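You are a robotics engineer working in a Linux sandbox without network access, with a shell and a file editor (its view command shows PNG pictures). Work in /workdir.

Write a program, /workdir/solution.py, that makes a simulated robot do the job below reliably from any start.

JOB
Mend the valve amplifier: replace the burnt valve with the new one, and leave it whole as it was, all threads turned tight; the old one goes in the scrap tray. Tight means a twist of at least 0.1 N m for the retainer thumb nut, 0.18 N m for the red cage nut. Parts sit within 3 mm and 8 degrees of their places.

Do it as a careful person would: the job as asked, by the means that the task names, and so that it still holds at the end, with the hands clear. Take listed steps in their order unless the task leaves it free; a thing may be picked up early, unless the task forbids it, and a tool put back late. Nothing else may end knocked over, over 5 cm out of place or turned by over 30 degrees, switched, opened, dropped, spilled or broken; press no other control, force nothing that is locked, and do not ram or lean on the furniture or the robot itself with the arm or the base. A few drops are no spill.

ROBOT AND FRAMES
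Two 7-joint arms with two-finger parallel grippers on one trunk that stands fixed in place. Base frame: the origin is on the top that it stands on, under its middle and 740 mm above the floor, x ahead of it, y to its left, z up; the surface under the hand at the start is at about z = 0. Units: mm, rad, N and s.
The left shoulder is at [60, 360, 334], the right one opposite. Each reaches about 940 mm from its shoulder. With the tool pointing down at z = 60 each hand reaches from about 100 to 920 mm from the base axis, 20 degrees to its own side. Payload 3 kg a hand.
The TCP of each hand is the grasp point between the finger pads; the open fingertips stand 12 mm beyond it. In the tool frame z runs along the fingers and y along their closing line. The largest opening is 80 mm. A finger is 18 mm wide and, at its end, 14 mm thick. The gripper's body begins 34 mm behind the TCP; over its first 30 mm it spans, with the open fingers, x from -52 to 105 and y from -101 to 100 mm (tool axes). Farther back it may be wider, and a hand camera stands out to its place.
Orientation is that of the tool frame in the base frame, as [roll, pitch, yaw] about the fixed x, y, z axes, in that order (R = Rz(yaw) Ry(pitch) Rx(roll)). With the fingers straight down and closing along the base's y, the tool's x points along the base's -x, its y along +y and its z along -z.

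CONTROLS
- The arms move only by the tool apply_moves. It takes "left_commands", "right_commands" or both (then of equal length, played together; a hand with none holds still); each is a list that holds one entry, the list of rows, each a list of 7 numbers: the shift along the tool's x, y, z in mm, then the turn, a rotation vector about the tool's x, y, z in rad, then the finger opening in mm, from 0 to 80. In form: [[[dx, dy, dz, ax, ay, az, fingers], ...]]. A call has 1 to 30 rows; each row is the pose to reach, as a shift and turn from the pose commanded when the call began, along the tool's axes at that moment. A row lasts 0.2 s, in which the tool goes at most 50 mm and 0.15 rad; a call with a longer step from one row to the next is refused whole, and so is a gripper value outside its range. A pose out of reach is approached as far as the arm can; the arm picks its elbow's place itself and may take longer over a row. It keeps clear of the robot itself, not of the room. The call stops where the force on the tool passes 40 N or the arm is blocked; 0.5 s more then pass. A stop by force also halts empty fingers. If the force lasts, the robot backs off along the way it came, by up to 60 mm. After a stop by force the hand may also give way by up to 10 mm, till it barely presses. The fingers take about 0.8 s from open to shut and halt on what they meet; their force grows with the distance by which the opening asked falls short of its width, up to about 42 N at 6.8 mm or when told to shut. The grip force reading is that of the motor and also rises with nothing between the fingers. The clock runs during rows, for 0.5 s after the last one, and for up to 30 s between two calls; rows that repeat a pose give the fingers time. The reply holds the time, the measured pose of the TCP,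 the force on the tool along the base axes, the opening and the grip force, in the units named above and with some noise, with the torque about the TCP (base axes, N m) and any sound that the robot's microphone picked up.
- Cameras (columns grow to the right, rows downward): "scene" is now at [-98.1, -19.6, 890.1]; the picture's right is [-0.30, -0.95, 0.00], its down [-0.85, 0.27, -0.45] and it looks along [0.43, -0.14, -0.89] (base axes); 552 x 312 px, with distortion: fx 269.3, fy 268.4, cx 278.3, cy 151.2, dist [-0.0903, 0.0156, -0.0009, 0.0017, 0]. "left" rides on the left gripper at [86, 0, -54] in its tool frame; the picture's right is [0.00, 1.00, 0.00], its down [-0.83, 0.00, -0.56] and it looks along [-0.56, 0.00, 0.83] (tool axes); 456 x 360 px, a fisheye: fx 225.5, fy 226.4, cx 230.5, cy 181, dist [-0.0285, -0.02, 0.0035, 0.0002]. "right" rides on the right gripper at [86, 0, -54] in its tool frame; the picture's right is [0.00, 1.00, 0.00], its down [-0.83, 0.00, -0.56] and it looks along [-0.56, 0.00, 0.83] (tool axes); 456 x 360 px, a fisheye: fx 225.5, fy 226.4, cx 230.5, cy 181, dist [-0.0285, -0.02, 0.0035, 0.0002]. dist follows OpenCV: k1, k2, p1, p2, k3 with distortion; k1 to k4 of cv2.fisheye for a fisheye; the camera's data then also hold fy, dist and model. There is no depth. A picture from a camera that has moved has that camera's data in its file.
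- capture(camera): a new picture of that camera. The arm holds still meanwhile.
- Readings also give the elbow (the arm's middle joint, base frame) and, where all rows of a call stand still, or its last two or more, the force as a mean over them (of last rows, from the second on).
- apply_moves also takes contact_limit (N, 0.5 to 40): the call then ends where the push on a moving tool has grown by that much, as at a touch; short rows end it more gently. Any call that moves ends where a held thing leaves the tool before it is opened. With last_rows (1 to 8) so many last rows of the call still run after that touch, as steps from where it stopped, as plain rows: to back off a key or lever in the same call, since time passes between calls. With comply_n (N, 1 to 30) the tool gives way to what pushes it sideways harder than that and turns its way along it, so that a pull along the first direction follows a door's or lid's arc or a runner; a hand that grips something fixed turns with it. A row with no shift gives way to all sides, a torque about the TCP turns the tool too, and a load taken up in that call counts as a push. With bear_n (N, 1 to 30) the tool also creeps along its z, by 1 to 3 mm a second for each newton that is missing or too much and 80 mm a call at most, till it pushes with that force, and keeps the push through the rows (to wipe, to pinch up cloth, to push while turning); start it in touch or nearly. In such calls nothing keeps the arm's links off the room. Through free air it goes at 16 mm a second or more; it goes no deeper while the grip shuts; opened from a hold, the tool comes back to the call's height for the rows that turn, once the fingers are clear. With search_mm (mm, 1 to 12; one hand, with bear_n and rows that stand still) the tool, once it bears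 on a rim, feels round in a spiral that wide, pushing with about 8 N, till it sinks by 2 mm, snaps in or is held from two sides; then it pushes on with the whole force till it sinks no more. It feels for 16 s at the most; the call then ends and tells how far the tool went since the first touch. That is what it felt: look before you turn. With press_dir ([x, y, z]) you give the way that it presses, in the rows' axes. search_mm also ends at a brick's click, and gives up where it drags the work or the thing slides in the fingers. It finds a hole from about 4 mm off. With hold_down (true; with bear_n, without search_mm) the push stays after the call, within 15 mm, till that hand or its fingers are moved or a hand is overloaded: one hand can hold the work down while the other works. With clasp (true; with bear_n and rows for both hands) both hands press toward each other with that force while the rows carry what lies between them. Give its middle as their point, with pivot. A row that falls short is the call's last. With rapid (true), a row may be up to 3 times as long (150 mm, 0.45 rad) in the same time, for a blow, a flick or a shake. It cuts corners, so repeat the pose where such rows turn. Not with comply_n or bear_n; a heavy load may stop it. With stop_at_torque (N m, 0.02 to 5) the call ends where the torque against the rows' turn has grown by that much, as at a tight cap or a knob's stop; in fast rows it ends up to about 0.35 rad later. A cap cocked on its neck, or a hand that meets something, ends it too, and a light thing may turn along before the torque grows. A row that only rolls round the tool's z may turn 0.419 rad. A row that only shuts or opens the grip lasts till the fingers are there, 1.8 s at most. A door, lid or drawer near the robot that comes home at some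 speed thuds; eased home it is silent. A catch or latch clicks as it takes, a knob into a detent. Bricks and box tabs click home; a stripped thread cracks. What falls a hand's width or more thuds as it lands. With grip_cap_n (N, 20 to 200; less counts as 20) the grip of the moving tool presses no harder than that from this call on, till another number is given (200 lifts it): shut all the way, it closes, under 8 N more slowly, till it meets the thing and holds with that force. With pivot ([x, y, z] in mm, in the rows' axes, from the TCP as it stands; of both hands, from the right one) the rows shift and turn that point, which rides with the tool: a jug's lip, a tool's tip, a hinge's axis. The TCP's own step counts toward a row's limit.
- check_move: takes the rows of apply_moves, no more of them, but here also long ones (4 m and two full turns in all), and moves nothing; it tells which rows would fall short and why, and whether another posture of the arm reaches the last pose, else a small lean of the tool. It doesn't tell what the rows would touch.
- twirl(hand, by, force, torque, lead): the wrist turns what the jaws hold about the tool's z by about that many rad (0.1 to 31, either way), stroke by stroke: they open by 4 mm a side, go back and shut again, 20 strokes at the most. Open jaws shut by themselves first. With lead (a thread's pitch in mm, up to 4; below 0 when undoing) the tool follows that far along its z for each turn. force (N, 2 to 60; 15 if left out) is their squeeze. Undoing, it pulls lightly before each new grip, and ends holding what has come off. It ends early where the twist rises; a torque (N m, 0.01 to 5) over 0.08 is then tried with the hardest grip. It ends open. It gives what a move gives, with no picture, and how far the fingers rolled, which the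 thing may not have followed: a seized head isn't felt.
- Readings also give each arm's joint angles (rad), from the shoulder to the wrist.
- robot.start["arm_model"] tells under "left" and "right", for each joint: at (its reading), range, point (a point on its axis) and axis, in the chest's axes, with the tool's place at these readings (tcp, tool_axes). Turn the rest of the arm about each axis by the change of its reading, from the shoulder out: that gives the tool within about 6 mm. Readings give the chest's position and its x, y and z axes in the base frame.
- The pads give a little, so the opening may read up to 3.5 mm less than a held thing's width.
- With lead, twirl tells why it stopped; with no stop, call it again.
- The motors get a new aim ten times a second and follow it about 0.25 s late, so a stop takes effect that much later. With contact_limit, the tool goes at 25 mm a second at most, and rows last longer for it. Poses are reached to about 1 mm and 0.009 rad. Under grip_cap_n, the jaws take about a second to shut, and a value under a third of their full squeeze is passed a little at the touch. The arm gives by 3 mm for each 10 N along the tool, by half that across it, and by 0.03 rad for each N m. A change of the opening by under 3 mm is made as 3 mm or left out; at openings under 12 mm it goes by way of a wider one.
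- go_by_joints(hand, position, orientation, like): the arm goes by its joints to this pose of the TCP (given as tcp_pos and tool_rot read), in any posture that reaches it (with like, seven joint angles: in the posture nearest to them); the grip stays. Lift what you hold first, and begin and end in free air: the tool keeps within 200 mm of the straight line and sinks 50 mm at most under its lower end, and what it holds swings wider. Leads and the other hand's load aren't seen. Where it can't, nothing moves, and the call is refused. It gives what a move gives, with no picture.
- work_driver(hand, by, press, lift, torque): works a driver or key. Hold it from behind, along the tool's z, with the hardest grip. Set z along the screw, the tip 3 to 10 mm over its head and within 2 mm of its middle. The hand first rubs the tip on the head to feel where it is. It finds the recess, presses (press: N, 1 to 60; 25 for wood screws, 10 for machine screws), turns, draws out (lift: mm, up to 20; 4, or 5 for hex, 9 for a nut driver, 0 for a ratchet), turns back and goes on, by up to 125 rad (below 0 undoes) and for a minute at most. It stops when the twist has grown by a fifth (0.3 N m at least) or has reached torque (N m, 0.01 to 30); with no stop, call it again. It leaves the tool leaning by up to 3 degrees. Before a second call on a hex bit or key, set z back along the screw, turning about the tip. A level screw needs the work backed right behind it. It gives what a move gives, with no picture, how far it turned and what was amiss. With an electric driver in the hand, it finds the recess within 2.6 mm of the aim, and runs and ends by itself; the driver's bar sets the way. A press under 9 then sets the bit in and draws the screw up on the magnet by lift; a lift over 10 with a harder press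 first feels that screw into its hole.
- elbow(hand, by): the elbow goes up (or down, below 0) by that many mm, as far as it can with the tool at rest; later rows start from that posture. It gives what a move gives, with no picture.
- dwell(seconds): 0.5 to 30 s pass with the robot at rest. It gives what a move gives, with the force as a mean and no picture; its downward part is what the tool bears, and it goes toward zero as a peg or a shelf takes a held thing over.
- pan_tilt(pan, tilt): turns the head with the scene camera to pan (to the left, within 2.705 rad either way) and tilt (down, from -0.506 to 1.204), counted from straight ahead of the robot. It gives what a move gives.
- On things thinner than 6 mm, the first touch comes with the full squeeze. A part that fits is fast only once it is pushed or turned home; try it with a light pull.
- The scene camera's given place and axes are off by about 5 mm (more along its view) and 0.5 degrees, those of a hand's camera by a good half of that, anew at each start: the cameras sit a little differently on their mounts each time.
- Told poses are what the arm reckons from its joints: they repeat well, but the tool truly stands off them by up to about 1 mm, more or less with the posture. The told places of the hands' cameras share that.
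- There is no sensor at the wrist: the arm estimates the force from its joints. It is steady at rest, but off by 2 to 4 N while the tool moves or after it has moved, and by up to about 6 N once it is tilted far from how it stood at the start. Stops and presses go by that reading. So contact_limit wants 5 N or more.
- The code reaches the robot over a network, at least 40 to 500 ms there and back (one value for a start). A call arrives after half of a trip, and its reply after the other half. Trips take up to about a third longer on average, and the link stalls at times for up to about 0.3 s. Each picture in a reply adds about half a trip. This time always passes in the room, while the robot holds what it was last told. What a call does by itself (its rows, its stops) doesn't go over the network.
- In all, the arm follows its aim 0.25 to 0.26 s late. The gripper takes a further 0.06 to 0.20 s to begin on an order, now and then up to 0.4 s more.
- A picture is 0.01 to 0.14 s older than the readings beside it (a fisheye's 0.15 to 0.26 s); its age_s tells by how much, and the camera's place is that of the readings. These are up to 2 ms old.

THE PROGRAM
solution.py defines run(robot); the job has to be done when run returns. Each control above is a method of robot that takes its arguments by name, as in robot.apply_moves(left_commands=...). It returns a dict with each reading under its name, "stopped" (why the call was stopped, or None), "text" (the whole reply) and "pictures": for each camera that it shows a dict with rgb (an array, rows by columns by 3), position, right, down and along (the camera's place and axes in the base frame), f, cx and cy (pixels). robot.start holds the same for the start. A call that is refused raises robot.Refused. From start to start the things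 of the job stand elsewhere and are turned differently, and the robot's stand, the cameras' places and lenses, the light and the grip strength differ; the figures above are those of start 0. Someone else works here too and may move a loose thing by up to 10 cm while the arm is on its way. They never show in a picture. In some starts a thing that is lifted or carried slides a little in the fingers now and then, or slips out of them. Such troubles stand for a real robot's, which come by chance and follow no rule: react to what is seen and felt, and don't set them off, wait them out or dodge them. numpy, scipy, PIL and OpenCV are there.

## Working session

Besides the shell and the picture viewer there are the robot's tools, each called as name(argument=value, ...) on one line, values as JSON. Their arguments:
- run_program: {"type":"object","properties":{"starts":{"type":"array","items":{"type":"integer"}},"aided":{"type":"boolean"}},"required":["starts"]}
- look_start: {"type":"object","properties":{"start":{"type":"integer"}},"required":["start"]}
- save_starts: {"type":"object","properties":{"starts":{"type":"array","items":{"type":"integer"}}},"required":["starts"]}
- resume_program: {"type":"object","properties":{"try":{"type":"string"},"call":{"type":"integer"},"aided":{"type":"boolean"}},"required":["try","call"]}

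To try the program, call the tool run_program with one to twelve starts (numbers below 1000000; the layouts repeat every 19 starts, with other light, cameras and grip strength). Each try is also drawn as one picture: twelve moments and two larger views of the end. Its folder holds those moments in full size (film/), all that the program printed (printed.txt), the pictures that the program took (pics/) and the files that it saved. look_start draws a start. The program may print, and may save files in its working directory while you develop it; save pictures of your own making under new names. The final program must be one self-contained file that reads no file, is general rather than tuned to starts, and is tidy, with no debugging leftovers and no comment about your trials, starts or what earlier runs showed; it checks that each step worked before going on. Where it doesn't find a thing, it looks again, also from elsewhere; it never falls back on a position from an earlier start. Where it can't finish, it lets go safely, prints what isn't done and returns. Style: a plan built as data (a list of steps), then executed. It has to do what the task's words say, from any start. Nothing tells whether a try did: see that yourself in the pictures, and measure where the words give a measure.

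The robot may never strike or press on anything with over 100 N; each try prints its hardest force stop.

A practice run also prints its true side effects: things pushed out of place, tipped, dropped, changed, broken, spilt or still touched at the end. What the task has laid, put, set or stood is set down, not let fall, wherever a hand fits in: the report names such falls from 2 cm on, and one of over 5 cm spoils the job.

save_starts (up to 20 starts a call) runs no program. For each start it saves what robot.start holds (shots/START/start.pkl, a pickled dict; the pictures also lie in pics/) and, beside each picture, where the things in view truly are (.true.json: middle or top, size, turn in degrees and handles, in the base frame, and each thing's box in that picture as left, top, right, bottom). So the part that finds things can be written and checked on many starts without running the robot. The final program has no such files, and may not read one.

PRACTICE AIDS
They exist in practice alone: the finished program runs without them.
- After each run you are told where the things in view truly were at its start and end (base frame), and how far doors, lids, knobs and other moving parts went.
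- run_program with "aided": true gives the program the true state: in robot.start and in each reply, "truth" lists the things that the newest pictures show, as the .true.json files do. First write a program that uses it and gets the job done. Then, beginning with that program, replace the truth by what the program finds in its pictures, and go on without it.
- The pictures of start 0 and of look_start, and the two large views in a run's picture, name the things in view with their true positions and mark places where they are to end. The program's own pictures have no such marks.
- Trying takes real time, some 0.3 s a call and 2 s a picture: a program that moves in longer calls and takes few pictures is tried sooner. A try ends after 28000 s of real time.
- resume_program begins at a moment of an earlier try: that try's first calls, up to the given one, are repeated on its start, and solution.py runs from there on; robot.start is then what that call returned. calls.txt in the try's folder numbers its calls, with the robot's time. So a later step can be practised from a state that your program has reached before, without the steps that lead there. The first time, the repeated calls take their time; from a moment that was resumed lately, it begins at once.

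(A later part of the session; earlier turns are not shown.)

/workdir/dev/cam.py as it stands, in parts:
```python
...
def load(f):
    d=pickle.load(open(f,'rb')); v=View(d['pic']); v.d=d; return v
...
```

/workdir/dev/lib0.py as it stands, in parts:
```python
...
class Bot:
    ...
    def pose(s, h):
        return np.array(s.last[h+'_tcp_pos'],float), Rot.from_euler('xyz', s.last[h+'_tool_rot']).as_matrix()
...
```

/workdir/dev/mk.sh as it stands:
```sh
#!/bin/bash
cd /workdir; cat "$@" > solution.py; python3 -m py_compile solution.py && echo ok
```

View /workdir/dev/m1.png

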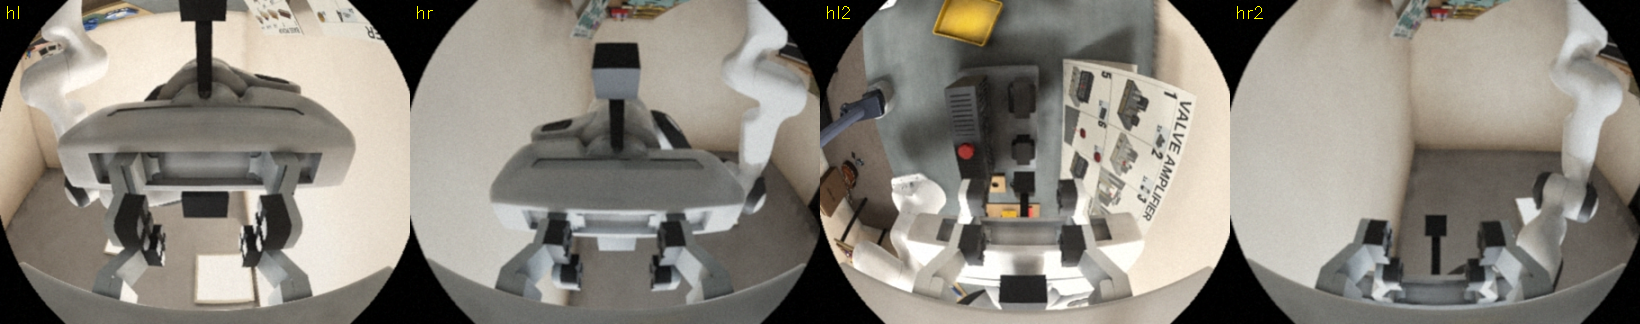

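```bash
cd /workdir; cat > dev/core.py <<'E'
import math

import cv2
import numpy as np
from scipy.optimize import least_squares
from scipy.spatial.transform import Rotation

rad = math.radians
UP = np.array([0.0, 0.0, 1.0])
TOOL_DOWN = np.diag([-1.0, 1.0, -1.0])
SHOULDERS = {"left": np.array([60.0, 360.0]), "right": np.array([60.0, -360.0])}
TIP = 12.0                      # the fingertips stand this far beyond the TCP


class Trouble(Exception):
    """A step did not work out."""


# ---------------------------------------------------------------- geometry

def vec(*values):
    return np.array(values, float)


def unit(v):
    return v / np.linalg.norm(v)


def heading(angle):
    return vec(math.cos(angle), math.sin(angle), 0.0)


def wrap(angle):
    return (angle + math.pi) % (2 * math.pi) - math.pi


def turn(rotvec):
    return Rotation.from_rotvec(rotvec).as_matrix()


def rotvec(matrix):
    return Rotation.from_matrix(matrix).as_rotvec()


def level(point, z):
    return vec(point[0], point[1], z)


def pointing_down(yaw):
    """Tool axes with the fingers down; at yaw 0 they close along y, the camera toward the robot."""
    return turn(UP * yaw) @ TOOL_DOWN


def swing_between(a, b):
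    """The shortest rotation vector that takes direction a to direction b."""
    axis = np.cross(a, b)
    size = np.linalg.norm(axis)
    return axis * (math.atan2(size, a @ b) / size) if size > 1e-9 else np.zeros(3)


def swing_and_yaw(axes):
    """Split tool axes into a yaw about the vertical and the swing that follows it."""
    swing = swing_between(-UP, axes[:, 2])
    flat = turn(swing).T @ axes
    return swing, math.atan2(-flat[1, 0], -flat[0, 0])


# ---------------------------------------------------------------- hands

class Hand:
    """One arm. It keeps the commanded pose, as all rows count from there."""

    WRIST = (rad(-186), rad(94))        # the left tool's yaw, counted from the arm's bearing

    def __init__(self, robot, side):
        self.robot, self.side = robot, side
        self.sign = 1 if side == "left" else -1
        self.reply = robot.start
        self.opening = 80.0
        self.resync()

    def read(self, name):
        return np.array(self.reply[f"{self.side}_{name}"], float)

    @property
    def pos(self):
        return self.read("tcp_pos")

    @property
    def axes(self):
        return Rotation.from_euler("xyz", self.read("tool_rot")).as_matrix()

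    @property
    def width(self):
        return float(self.read("grip_width"))

    def resync(self):
        self.aim, self.aim_axes = self.pos, self.axes

    def bearing(self, point):
        x, y = point[:2] - SHOULDERS[self.side]
        return math.atan2(y, x)

    @property
    def yaw(self):
        """The commanded yaw, unwrapped as the wrist stands."""
        yaw = swing_and_yaw(self.aim_axes)[1]
        near = self.bearing(self.aim) + self.sign * self.read("joint angles")[6]
        return near + wrap(yaw - near)

    def yaw_range(self, point):
        ends = [self.bearing(point) + self.sign * end for end in self.WRIST]
        return min(ends), max(ends)

    def play(self, rows, **options):
        rows = [[float(value) for value in row] for row in rows]
        self.reply = self.robot.apply_moves(**{self.side + "_commands": [rows]}, **options)
        self.opening = rows[-1][6]
        if self.reply["stopped"] or "bear_n" in options:
            self.resync()
        else:
            self.aim = self.aim + self.aim_axes @ rows[-1][:3]
            self.aim_axes = self.aim_axes @ turn(rows[-1][3:6])
        return self.reply["stopped"]

    def follow(self, poses, **options):
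        """Pass through (position, axes) poses, one to a row. Returns why it stopped, if it did."""
        while poses:
            rows = []
            for position, axes in poses[:30]:
                spin = rotvec(self.aim_axes.T @ axes)
                if rows and np.linalg.norm(spin) > 2.6:
                    break
                rows.append([*(self.aim_axes.T @ (position - self.aim)), *spin, self.opening])
            poses = poses[len(rows):]
            stopped = self.play(rows, **options)
            if stopped:
                return stopped
        return None

    def plot(self, stations, step):
        """Poses along straight legs through the stations, turning the way that the wrist allows."""
        position, swing, yaw = self.aim, swing_and_yaw(self.aim_axes)[0], self.yaw
        poses = []
        for goal, axes in stations:
            goal_swing, goal_yaw = swing, yaw
            if axes is not None:
                goal_swing, goal_yaw = swing_and_yaw(axes)
                middle = np.mean(self.yaw_range(goal))
                goal_yaw = middle + wrap(goal_yaw - middle)
            angle = abs(goal_yaw - yaw) + np.linalg.norm(goal_swing - swing)
            count = max(1, math.ceil(np.linalg.norm(goal - position) / step), math.ceil(angle / 0.145))
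            for part in np.arange(1, count + 1) / count:
                poses.append((position + part * (goal - position),
                              turn(swing + part * (goal_swing - swing))
                              @ pointing_down(yaw + part * (goal_yaw - yaw))))
            poses.append(poses[-1])
            position, swing, yaw = goal, goal_swing, goal_yaw
        return poses[:-1]

    def go(self, position, axes=None, step=45.0, via=(), **options):
        stations = [*via, (np.array(position, float), axes)]
        return self.follow(self.plot(stations, step), **options)

    def travel(self, position, axes, height, step=45.0):
        """Up to the height, across and down to the pose."""
        high = max(height, position[2])
        via = [(level(position, high), axes)]
        if self.aim[2] < high - 2:
            via.insert(0, (level(self.aim, max(self.aim[2], min(high, height))), None))
        if high < position[2] + 2:
            via.pop()
        return self.go(position, axes, step, via)

    def place(self, position, axes=None, within=0.3):
        """Take up a pose in free air exactly. The arm ignores tiny steps, so it comes from above."""
        axes = self.aim_axes if axes is None else axes
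        for _ in range(4):
            self.go(position, axes, 30.0, via=[(position - 5 * axes[:, 2], axes)])
            self.play([[0, 0, 0, 0, 0, 0, self.opening]])
            miss = self.pos - position
            if np.linalg.norm(miss) < within:
                return
            self.aim = self.aim + 0.8 * miss

    def fingers(self, opening, **options):
        return self.play([[0, 0, 0, 0, 0, 0, opening]], **options)

    def roll_rows(self, start, end, opening, lift=0.0, step=0.41):
        """Rows that turn about the tool's z from one angle to another, counter-clockwise from above."""
        count = max(1, math.ceil(abs(end - start) / step))
        return [[0, 0, -lift, 0, 0, -angle, opening] for angle in np.linspace(start, end, count + 1)[1:]]

    def roll_to(self, yaw):
        return self.play(self.roll_rows(0.0, yaw - self.yaw, self.opening))

    def look(self):
        self.reply = self.robot.capture(camera=self.side)
        return self.reply["pictures"][self.side]
E
cat > dev/aid.py <<'E'

# ---- development only
import os as _os, pickle as _pickle, time as _time
_T0=_time.time()
START=int(_os.getcwd().split('start')[-1]) if 'start' in _os.getcwd() else -1
TRUTH={}
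def _truth(rep):
    k=0
    for t in (rep.get('truth') or []):
        nm=t['name']
        if nm=='retainer thumb nut': nm+=str(k); k+=1
        TRUTH[nm]=t
def tell(*names):
    print('   TRUE',[(k.replace('retainer thumb ',''),[int(c) for c in t['centre']],int(t['yaw']),t['tilt']) for k,t in TRUTH.items() if any(n in k for n in names)])
def show(h,tag=''):
    l=h.reply; s=h.side
    extra={k:v for k,v in l.items() if not k.startswith(('left','right','chest','head','text','truth','pictures','stopped','arm_','stops')) and k!='t'}
    print(tag,'t',l['t'],s[0],l[s+'_tcp_pos'],'d',np.round(h.pos-h.aim,1).tolist(),'yaw %.1f'%math.degrees(h.yaw),'F',l[s+'_force'],'Tz',l[s+'_wrist_torque'][2],'w',l[s+'_grip_width'],l[s+'_grasp_force'],(l['stopped'] or '')[:140],extra or '',flush=True)
def snap(h,name):
    TRUTH_before=dict(TRUTH); pic=h.look(); _truth(h.reply)
    _pickle.dump({'pic':pic,'truth':h.reply.get('truth'),'last':{k:v for k,v in h.reply.items() if k not in('pictures','truth')}},open(name+'.pkl','wb'))
    cv2.imwrite(name+'.png',pic['rgb'][:,:,::-1])
    return pic
E
cat > dev/e8.py <<'E'

def stroke(h,a_from,a_to,gap,dz=0.0,pull=0.0,drop=0.0,**kw):
    """open, go back to a_from, shut, turn to a_to; drop first lowers by that, dz shifts while open"""
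    y=h.yaw; rows=[]
    if drop: rows.append([0,0,drop,0,0,0,h.opening])
    rows.append([0,0,drop,0,0,0,gap])
    up=dz-drop
    if dz: rows.append([0,0,-up,0,0,0,gap])
    rows+=h.roll_rows(0,a_from-y,gap,up)
    rows.append(rows[-1][:6]+[0])
    rows+=h.roll_rows(a_from-y,a_to-y,0,up)
    if pull: rows.append([0,0,-up-pull,0,0,rows[-1][5],0])
    if len(rows)>30:
        k=[i for i,r in enumerate(rows) if r[6]==0 and i>1][0]
        h.play(rows[:k]); base=np.array(rows[k-1][:6]+[0]); return h.play([np.array(r)-base for r in rows[k:]],**kw)
    return h.play(rows,**kw)

def unscrew(h,P,lo,hi,gap,pitch,rise,name,cap):
    total=0; drop=0; h.opening=gap
    h.travel(P+[0,0,30],pointing_down(lo),215); h.place(P+[0,0,0]); show(h,name+' at'); snap(h,name+'_at')
    h.fingers(0,grip_cap_n=cap); show(h,'shut')
    for k in range(40):
        total+=hi-lo; pull=3.5 if total>4.0*2*math.pi else 0
        stroke(h,lo,hi,gap,dz=rise*(hi-lo)/2/math.pi if k else 0,pull=pull,drop=drop); drop=pull
        show(h,'%s %.2f'%(name,total/2/math.pi))
        if pull and h.pos[2]-h.aim[2]>-1.2: break
    snap(h,name+'_free'); tell(name[:3])
    return total

def set_down(h,spot,yaw,zt,name,gap,height=215):
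    h.travel(level(spot,zt+40),pointing_down(yaw),height,step=35); snap(h,name+'_over'); show(h,name+' over')
    h.place(level(spot,zt+4)); h.go(level(spot,zt-1.5),step=2.8); show(h,name+' down')
    p=h.pos; h.go(p+[0,0,0]); h.fingers(gap); h.go(p+[0,0,45],step=25); snap(h,name+'_parked')
    return p

def pick(h,p,yaw,gap,name,cap,height=215):
    h.opening=gap
    h.travel(p+[0,0,45],pointing_down(yaw),height); snap(h,name+'_look')
    h.place(p+[0,0,0.2]); h.fingers(0,grip_cap_n=cap); show(h,name+' got'); h.go(p+[0,0,40],step=15); snap(h,name+'_lifted')

def screw_on(h,P,zfree,lo,hi,gap,rise,name,total,off,cap):
    Q=level(P,zfree)
    h.travel(Q+[0,0,25],pointing_down(hi),215,step=35); h.place(Q+off+[0,0,14]); snap(h,name+'_above'); tell(name[:3]); show(h,'above')
    h.go(Q+off+[0,0,5],step=3); show(h,'half')
    h.go(Q+off+[0,0,-1.2],step=3); show(h,'on'); 
    if h.pos[2]-zfree>2:
        h.play([[0,0,0,0,0,0,0]]*3,bear_n=6,search_mm=4); show(h,'search')
    snap(h,name+'_on'); tell(name[:3])
    h.go(Q+[0,0,-1.2],step=3)
    h.roll_to(lo); show(h,'first'); done=hi-lo
    h.go(h.aim+[0,0,4.2]); show(h,'pulltest'); drop=3
    while done+hi-lo<total-2*math.pi*1.1:
        stroke(h,hi,lo,gap,dz=-rise*(hi-lo)/2/math.pi,drop=drop); drop=0; done+=hi-lo
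    show(h,'%s run %.2f'%(name,done/2/math.pi)); snap(h,name+'_run'); tell(name[:3])
    for k in range(8):
        h.fingers(gap); h.roll_to(hi); h.place(P); h.fingers(0,grip_cap_n=cap); show(h,'grip')
        y=h.yaw
        st=h.play(h.roll_rows(0,lo-hi,0,step=0.2),stop_at_torque=0.2); done+=y-h.yaw; show(h,'%s tight %.2f'%(name,done/2/math.pi))
        if st:
            snap(h,name+'_t'); tell(name[:3])
            for j in range(3):
                if h.yaw-0.1>lo: h.play(h.roll_rows(0,-0.1,0,step=0.05)); show(h,'more')
            snap(h,name+'_t2'); tell(name[:3])
            break
    h.fingers(gap); show(h,'open'); h.go(h.aim+[0,0,30])

def run(robot):
    _truth(robot.start); L=Hand(robot,'left'); R=Hand(robot,'right')
    N=level(TRUTH['red cage nut']['centre'],0)
    R.travel(vec(400,-450,400),pointing_down(0),400)
    L.travel(N+[0,0,330],pointing_down(0),380); snap(L,'s0')
    lo,hi=L.yaw_range(N)
    for i,(y,z,o) in enumerate([(hi,215,0),(rad(-45),260,25),(rad(-135),200,0),(lo,260,-30),(lo,200,0),(rad(-135),290,40),(rad(-45),200,0),(hi,290,0)][:5]):
        ax=pointing_down(y); L.roll_to(y); L.go(N+[0,0,z]+ax[:,0]*abs(o)+ax[:,1]*o,ax); L.play([[0,0,0,0,0,0,80]]); snap(L,f'cal{i}')
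    E=[0,0.5,1.0,1.5,2.0,2.5][START%6]; off=E*heading(START*1.1); print('OFFSET',off)
    spots={n:N+[dx,400,0] for n,dx in (('red',140),('nutA',200),('nutB',260),('ret',330))}
    P0=N+[0,0,175.5]
    t0=unscrew(L,P0,lo,hi,38,1.0,1.0,'red',30); zred=L.aim[2]-3.5
    L.go(L.aim+[0,0,20],step=5); snap(L,'red_up'); tell('red')
    pr=set_down(L,spots['red'],rad(-90),14.5,'red',40); tell('red')
    L.opening=70; L.travel(N+[0,0,215],pointing_down(rad(-90)),215); snap(L,'cage_look'); L.place(N+[0,0,147]); snap(L,'cage_at'); L.fingers(0,grip_cap_n=200); show(L,'cage'); snap(L,'cage_ref')
    L.go(N+[0,0,285],step=14); snap(L,'cage_up'); tell('cage'); show(L)
    pc=set_down(L,N+[270,562,0],0,95,'cage',75,285); tell('cage')
    V=N+[0,-65,0]; L.opening=80
    L.travel(V+[0,0,230],pointing_down(0),230); snap(L,'in0')
    L.go(V+[0,0,200],pointing_down(rad(-180))); snap(L,'in1')
    PA=N+[0,-96,157.7]; PB=N+[0,-34,157.7]
    loA,hiA=L.yaw_range(PA)
    tA=unscrew(L,PA,loA,hiA,26,0.8,0,'nutA',200); L.go(L.aim+[0,0,20],step=5); snap(L,'nutA_up'); tell('nut0','nut1')
    pA=set_down(L,spots['nutA'],rad(-90),15.5,'nutA',30); tell('nut0','nut1')
    loB,hiB=rad(-146),rad(-34)
    tB=unscrew(L,PB,loB,hiB,26,0.8,0,'nutB',200); L.go(L.aim+[0,0,20],step=5); snap(L,'nutB_up'); tell('nut0','nut1')
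    pB=set_down(L,spots['nutB'],rad(-90),15.5,'nutB',30); tell('nut0','nut1')
    L.opening=48; L.travel(V+[0,0,200],pointing_down(rad(-90)),215); snap(L,'ret_look'); L.place(V+[0,0,147.5]); L.fingers(0,grip_cap_n=30); show(L,'ret'); snap(L,'ret_ref')
    L.go(V+[0,0,185],step=5); snap(L,'ret_up'); tell('retainer')
    pT=set_down(L,spots['ret'],rad(-90),13.5,'ret',50); tell('valve retainer')
    L.opening=42; L.travel(V+[0,0,200],pointing_down(0),215); snap(L,'old0'); L.go(V+[0,0,185],pointing_down(rad(-45))); snap(L,'old1')
    L.place(V+[0,0,122]); show(L,'old at'); L.fingers(0,grip_cap_n=200); show(L,'old'); snap(L,'old_ref')
    for k in range(7): L.go(L.aim+[0,0,3]); show(L,'pull')
    L.go(V+[0,0,160],step=10); snap(L,'old_up'); tell('burnt')
    L.go(V+[0,0,250],step=20); L.go(V+[40,-45,250]); snap(L,'socket'); L.go(V+[0,0,250])
    dy=rad([0,4,8,12,-6,-10,-16,0][START%8]); print('YAW OFF',math.degrees(dy))
    L.go(V+off+[0,0,150],pointing_down(rad(-45)+dy),step=25); L.place(V+off+[0,0,143]); snap(L,'old_above'); tell('burnt')
    for k in range(9):
        L.go(L.aim+[0,0,-3]); show(L,'push')
        if L.read('force')[2]>22: break
    if L.pos[2]>124:
        L.go(L.pos); L.play([[0,0,0,0,0,0,0]]*3,bear_n=22,search_mm=4); show(L,'search')
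    snap(L,'old_in'); tell('burnt')
    if L.pos[2]>124:
        L.go(V+[0,0,150]); L.go(V+[0,0,150],pointing_down(rad(-45))); L.place(V+[0,0,143]); L.go(V+[0,0,116],step=3); show(L,'again')
    L.go(L.pos); L.fingers(42); L.go(V+[0,0,185],step=20); snap(L,'old_done'); tell('burnt')
    pick(L,pT,rad(-90),50,'ret',30); L.travel(V+[0,0,185],pointing_down(rad(-90)),215,step=35); L.place(V+off+[0,0,168]); snap(L,'ret_above'); tell('valve retainer')
    L.go(V+off+[0,0,146],step=3); show(L,'ret on')
    if L.pos[2]>150:
        L.go(L.pos); L.play([[0,0,0,0,0,0,0]]*3,bear_n=6,search_mm=4); show(L,'search')
    L.go(L.pos); L.fingers(48); L.go(V+[0,0,200],step=20); snap(L,'ret_done'); tell('valve retainer')
    pick(L,pA,rad(-90),30,'nutA',200); screw_on(L,PA,157.7,loA,hiA,26,0,'nutA',tA,off,25)
    pick(L,pB,rad(-90),30,'nutB',200); screw_on(L,PB,157.7,loB,hiB,26,0,'nutB',tB,off,25)
    pick(L,pc,0,75,'cage',200,230); L.travel(N+[0,0,285],pointing_down(rad(-90)),285,step=35); snap(L,'cage_above'); tell('valve cage')
    L.go(N+off+[0,0,175],step=20); L.place(N+off+[0,0,168]); snap(L,'cage_near'); tell('valve cage'); L.go(N+off+[0,0,145],step=3); show(L,'cage on')
    if L.pos[2]>149:
        L.go(L.pos); L.play([[0,0,0,0,0,0,0]]*3,bear_n=8,search_mm=4); show(L,'search')
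    L.go(L.pos); L.fingers(70); L.go(N+[0,0,215],step=30); snap(L,'cage_done'); tell('valve cage')
    pick(L,pr,rad(-90),40,'red',30); screw_on(L,P0,zred,lo,hi,38,1.0,'red',t0,off,25)
    L.go(N+[0,0,260]); snap(L,'end'); tell('valve','nut'); print('real',_time.time()-_T0)
E
dev/mk.sh dev/core.py dev/aid.py dev/e8.py
cat > dev/fake.py <<'E'
"""A stand-in robot without physics: only checks that a program's calls are well formed."""
import pickle, json, numpy as np, sys, os, math, copy
from scipy.spatial.transform import Rotation as Rot
class Refused(Exception): pass
class Fake:
    Refused=Refused
    def __init__(s,n):
        s.start=pickle.load(open(f'/workdir/shots/{n}/start.pkl','rb')); s.t=0
        s.start['truth']=sum((json.load(open(f'/workdir/shots/{n}/pics/000_{c}.true.json'))['things'] for c in ('scene','left','right')),[])
        s.st={k:v for k,v in s.start.items()}
    def apply_moves(s,left_commands=None,right_commands=None,**kw):
        for h,c in (('left',left_commands),('right',right_commands)):
            if c is None: continue
            rows=np.array(c[0]); assert 1<=len(rows)<=30,len(rows); prev=np.zeros(7); prevR=np.eye(3)
            p=np.array(s.st[h+'_tcp_pos']); R=Rot.from_euler('xyz',s.st[h+'_tool_rot']).as_matrix(); dq=0
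            for r in rows:
                Rr=Rot.from_rotvec(r[3:6]).as_matrix(); d=Rot.from_matrix(prevR.T@Rr).as_rotvec(); dq+=d[2]
                assert np.linalg.norm(r[:3]-prev[:3])<=50.01,rows
                assert np.linalg.norm(d)<=0.1501 or (np.linalg.norm(d[:2])<1e-6 and abs(d[2])<=0.419),(d,rows)
                prev=r; prevR=Rr
            s.t+=len(rows)*.2+.7; sg=1 if h=='left' else -1; p2=p+R@r[:3]
            az=lambda p: math.atan2(p[1]-360*sg,p[0]-60)
            q=list(s.st[h+'_joint angles']); q[6]+=sg*(-dq-(az(p2)-az(p))); s.st[h+'_joint angles']=q
            if not -3.65<q[6]<2.08: print('WRIST',h,q[6])
            s.st[h+'_tcp_pos']=np.round(p2,1).tolist(); s.st[h+'_tool_rot']=Rot.from_matrix(R@Rr).as_euler('xyz').tolist(); s.st[h+'_grip_width']=r[6]
        s.st['t']=round(s.t,1); return dict(s.st)
    def capture(s,camera): return dict(s.st)
    def dwell(s,seconds): return dict(s.st)
    def go_by_joints(s,hand,position,orientation,like=None):
        s.st[hand+'_tcp_pos']=list(position); s.st[hand+'_tool_rot']=list(orientation); s.st[hand+'_joint angles']=list(like); return dict(s.st)
if __name__=='__main__':
    n=int(sys.argv[1]); os.makedirs(f'/tmp/start{n}',exist_ok=True); os.chdir(f'/tmp/start{n}'); sys.path.insert(0,'/workdir')
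    import solution; solution.run(Fake(n))
E
python3 dev/fake.py 1 | cut -c1-120 | grep -v TRUE | tail -5;  python3 dev/fake.py 1 | grep -c WRIST
```

```text
ok
red tight 8.56 t 724.7 l [254.0, 112.0, 175.5] d [0.0, 0.0, 0.0] yaw -238.0 F [0.0, 0.0, 0.0] Tz 0.0 w 0.0 0.1  
grip t 731.8 l [254.0, 112.0, 175.5] d [0.0, 0.0, 0.0] yaw 42.0 F [0.0, 0.0, 0.0] Tz 0.0 w 0.0 0.1  
red tight 9.33 t 737.5 l [254.0, 112.0, 175.5] d [0.0, 0.0, 0.0] yaw -238.0 F [0.0, 0.0, 0.0] Tz 0.0 w 0.0 0.1  
open t 738.4 l [254.0, 112.0, 175.5] d [0.0, 0.0, 0.0] yaw -238.0 F [0.0, 0.0, 0.0] Tz 0.0 w 38.0 0.1  
real 0.935168981552124
0
```

```bash
cd /workdir; ls; ls dev runs; cat dev/core.py
```

```text
__pycache__
dev
pics
runs
shots
solution.py
start0
dev:
aid.py
cam.py
core.py
e1.py
e2.py
e3.py
e4.py
e5.py
e6.py
e7.py
e8.py
fake.py
kin.py
lib0.py
m1.png
m2.png
mk.sh
mont.py
ov1.png
ov2.png
overview.py
t1.py

runs:
002_start1
003_start0
004_start0
005_start0
006_start0
006_start2
007_start0
008_start0
009_start0
import math

import cv2
import numpy as np
from scipy.optimize import least_squares
from scipy.spatial.transform import Rotation

rad = math.radians
UP = np.array([0.0, 0.0, 1.0])
TOOL_DOWN = np.diag([-1.0, 1.0, -1.0])
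SHOULDERS = {"left": np.array([60.0, 360.0]), "right": np.array([60.0, -360.0])}
TIP = 12.0                      # the fingertips stand this far beyond the TCP


class Trouble(Exception):
    """A step did not work out."""


# ---------------------------------------------------------------- geometry

def vec(*values):
    return np.array(values, float)


def unit(v):
    return v / np.linalg.norm(v)


def heading(angle):
    return vec(math.cos(angle), math.sin(angle), 0.0)


def wrap(angle):
    return (angle + math.pi) % (2 * math.pi) - math.pi


def turn(rotvec):
    return Rotation.from_rotvec(rotvec).as_matrix()


def rotvec(matrix):
    return Rotation.from_matrix(matrix).as_rotvec()


def level(point, z):
    return vec(point[0], point[1], z)


def pointing_down(yaw):
    """Tool axes with the fingers down; at yaw 0 they close along y, the camera toward the robot."""
    return turn(UP * yaw) @ TOOL_DOWN


def swing_between(a, b):
    """The shortest rotation vector that takes direction a to direction b."""
    axis = np.cross(a, b)
    size = np.linalg.norm(axis)
    return axis * (math.atan2(size, a @ b) / size) if size > 1e-9 else np.zeros(3)


def swing_and_yaw(axes):
    """Split tool axes into a yaw about the vertical and the swing that follows it."""
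    swing = swing_between(-UP, axes[:, 2])
    flat = turn(swing).T @ axes
    return swing, math.atan2(-flat[1, 0], -flat[0, 0])


# ---------------------------------------------------------------- hands

class Hand:
    """One arm. It keeps the commanded pose, as all rows count from there."""

    WRIST = (rad(-186), rad(94))        # the left tool's yaw, counted from the arm's bearing

    def __init__(self, robot, side):
        self.robot, self.side = robot, side
        self.sign = 1 if side == "left" else -1
        self.reply = robot.start
        self.opening = 80.0
        self.resync()

    def read(self, name):
        return np.array(self.reply[f"{self.side}_{name}"], float)

    @property
    def pos(self):
        return self.read("tcp_pos")

    @property
    def axes(self):
        return Rotation.from_euler("xyz", self.read("tool_rot")).as_matrix()

    @property
    def width(self):
        return float(self.read("grip_width"))

    def resync(self):
        self.aim, self.aim_axes = self.pos, self.axes

    def bearing(self, point):
        x, y = point[:2] - SHOULDERS[self.side]
        return math.atan2(y, x)

    @property
    def yaw(self):
        """The commanded yaw, unwrapped as the wrist stands."""
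        yaw = swing_and_yaw(self.aim_axes)[1]
        near = self.bearing(self.aim) + self.sign * self.read("joint angles")[6]
        return near + wrap(yaw - near)

    def yaw_range(self, point):
        ends = [self.bearing(point) + self.sign * end for end in self.WRIST]
        return min(ends), max(ends)

    def play(self, rows, **options):
        rows = [[float(value) for value in row] for row in rows]
        self.reply = self.robot.apply_moves(**{self.side + "_commands": [rows]}, **options)
        self.opening = rows[-1][6]
        if self.reply["stopped"] or "bear_n" in options:
            self.resync()
        else:
            self.aim = self.aim + self.aim_axes @ rows[-1][:3]
            self.aim_axes = self.aim_axes @ turn(rows[-1][3:6])
        return self.reply["stopped"]

    def follow(self, poses, **options):
        """Pass through (position, axes) poses, one to a row. Returns why it stopped, if it did."""
        while poses:
            rows = []
            for position, axes in poses[:30]:
                spin = rotvec(self.aim_axes.T @ axes)
                if rows and np.linalg.norm(spin) > 2.6:
                    break
                rows.append([*(self.aim_axes.T @ (position - self.aim)), *spin, self.opening])
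            poses = poses[len(rows):]
            stopped = self.play(rows, **options)
            if stopped:
                return stopped
        return None

    def plot(self, stations, step):
        """Poses along straight legs through the stations, turning the way that the wrist allows."""
        position, swing, yaw = self.aim, swing_and_yaw(self.aim_axes)[0], self.yaw
        poses = []
        for goal, axes in stations:
            goal_swing, goal_yaw = swing, yaw
            if axes is not None:
                goal_swing, goal_yaw = swing_and_yaw(axes)
                middle = np.mean(self.yaw_range(goal))
                goal_yaw = middle + wrap(goal_yaw - middle)
            angle = abs(goal_yaw - yaw) + np.linalg.norm(goal_swing - swing)
            count = max(1, math.ceil(np.linalg.norm(goal - position) / step), math.ceil(angle / 0.145))
            for part in np.arange(1, count + 1) / count:
                poses.append((position + part * (goal - position),
                              turn(swing + part * (goal_swing - swing))
                              @ pointing_down(yaw + part * (goal_yaw - yaw))))
            poses.append(poses[-1])
            position, swing, yaw = goal, goal_swing, goal_yaw
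        return poses[:-1]

    def go(self, position, axes=None, step=45.0, via=(), **options):
        stations = [*via, (np.array(position, float), axes)]
        return self.follow(self.plot(stations, step), **options)

    def travel(self, position, axes, height, step=45.0):
        """Up to the height, across and down to the pose."""
        high = max(height, position[2])
        via = [(level(position, high), axes)]
        if self.aim[2] < high - 2:
            via.insert(0, (level(self.aim, max(self.aim[2], min(high, height))), None))
        if high < position[2] + 2:
            via.pop()
        return self.go(position, axes, step, via)

    def place(self, position, axes=None, within=0.3):
        """Take up a pose in free air exactly. The arm ignores tiny steps, so it comes from above."""
        axes = self.aim_axes if axes is None else axes
        for _ in range(4):
            self.go(position, axes, 30.0, via=[(position - 5 * axes[:, 2], axes)])
            self.play([[0, 0, 0, 0, 0, 0, self.opening]])
            miss = self.pos - position
            if np.linalg.norm(miss) < within:
                return
            self.aim = self.aim + 0.8 * miss

    def fingers(self, opening, **options):
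        return self.play([[0, 0, 0, 0, 0, 0, opening]], **options)

    def roll_rows(self, start, end, opening, lift=0.0, step=0.41):
        """Rows that turn about the tool's z from one angle to another, counter-clockwise from above."""
        count = max(1, math.ceil(abs(end - start) / step))
        return [[0, 0, -lift, 0, 0, -angle, opening] for angle in np.linspace(start, end, count + 1)[1:]]

    def roll_to(self, yaw):
        return self.play(self.roll_rows(0.0, yaw - self.yaw, self.opening))

    def look(self):
        self.reply = self.robot.capture(camera=self.side)
        return self.reply["pictures"][self.side]
```

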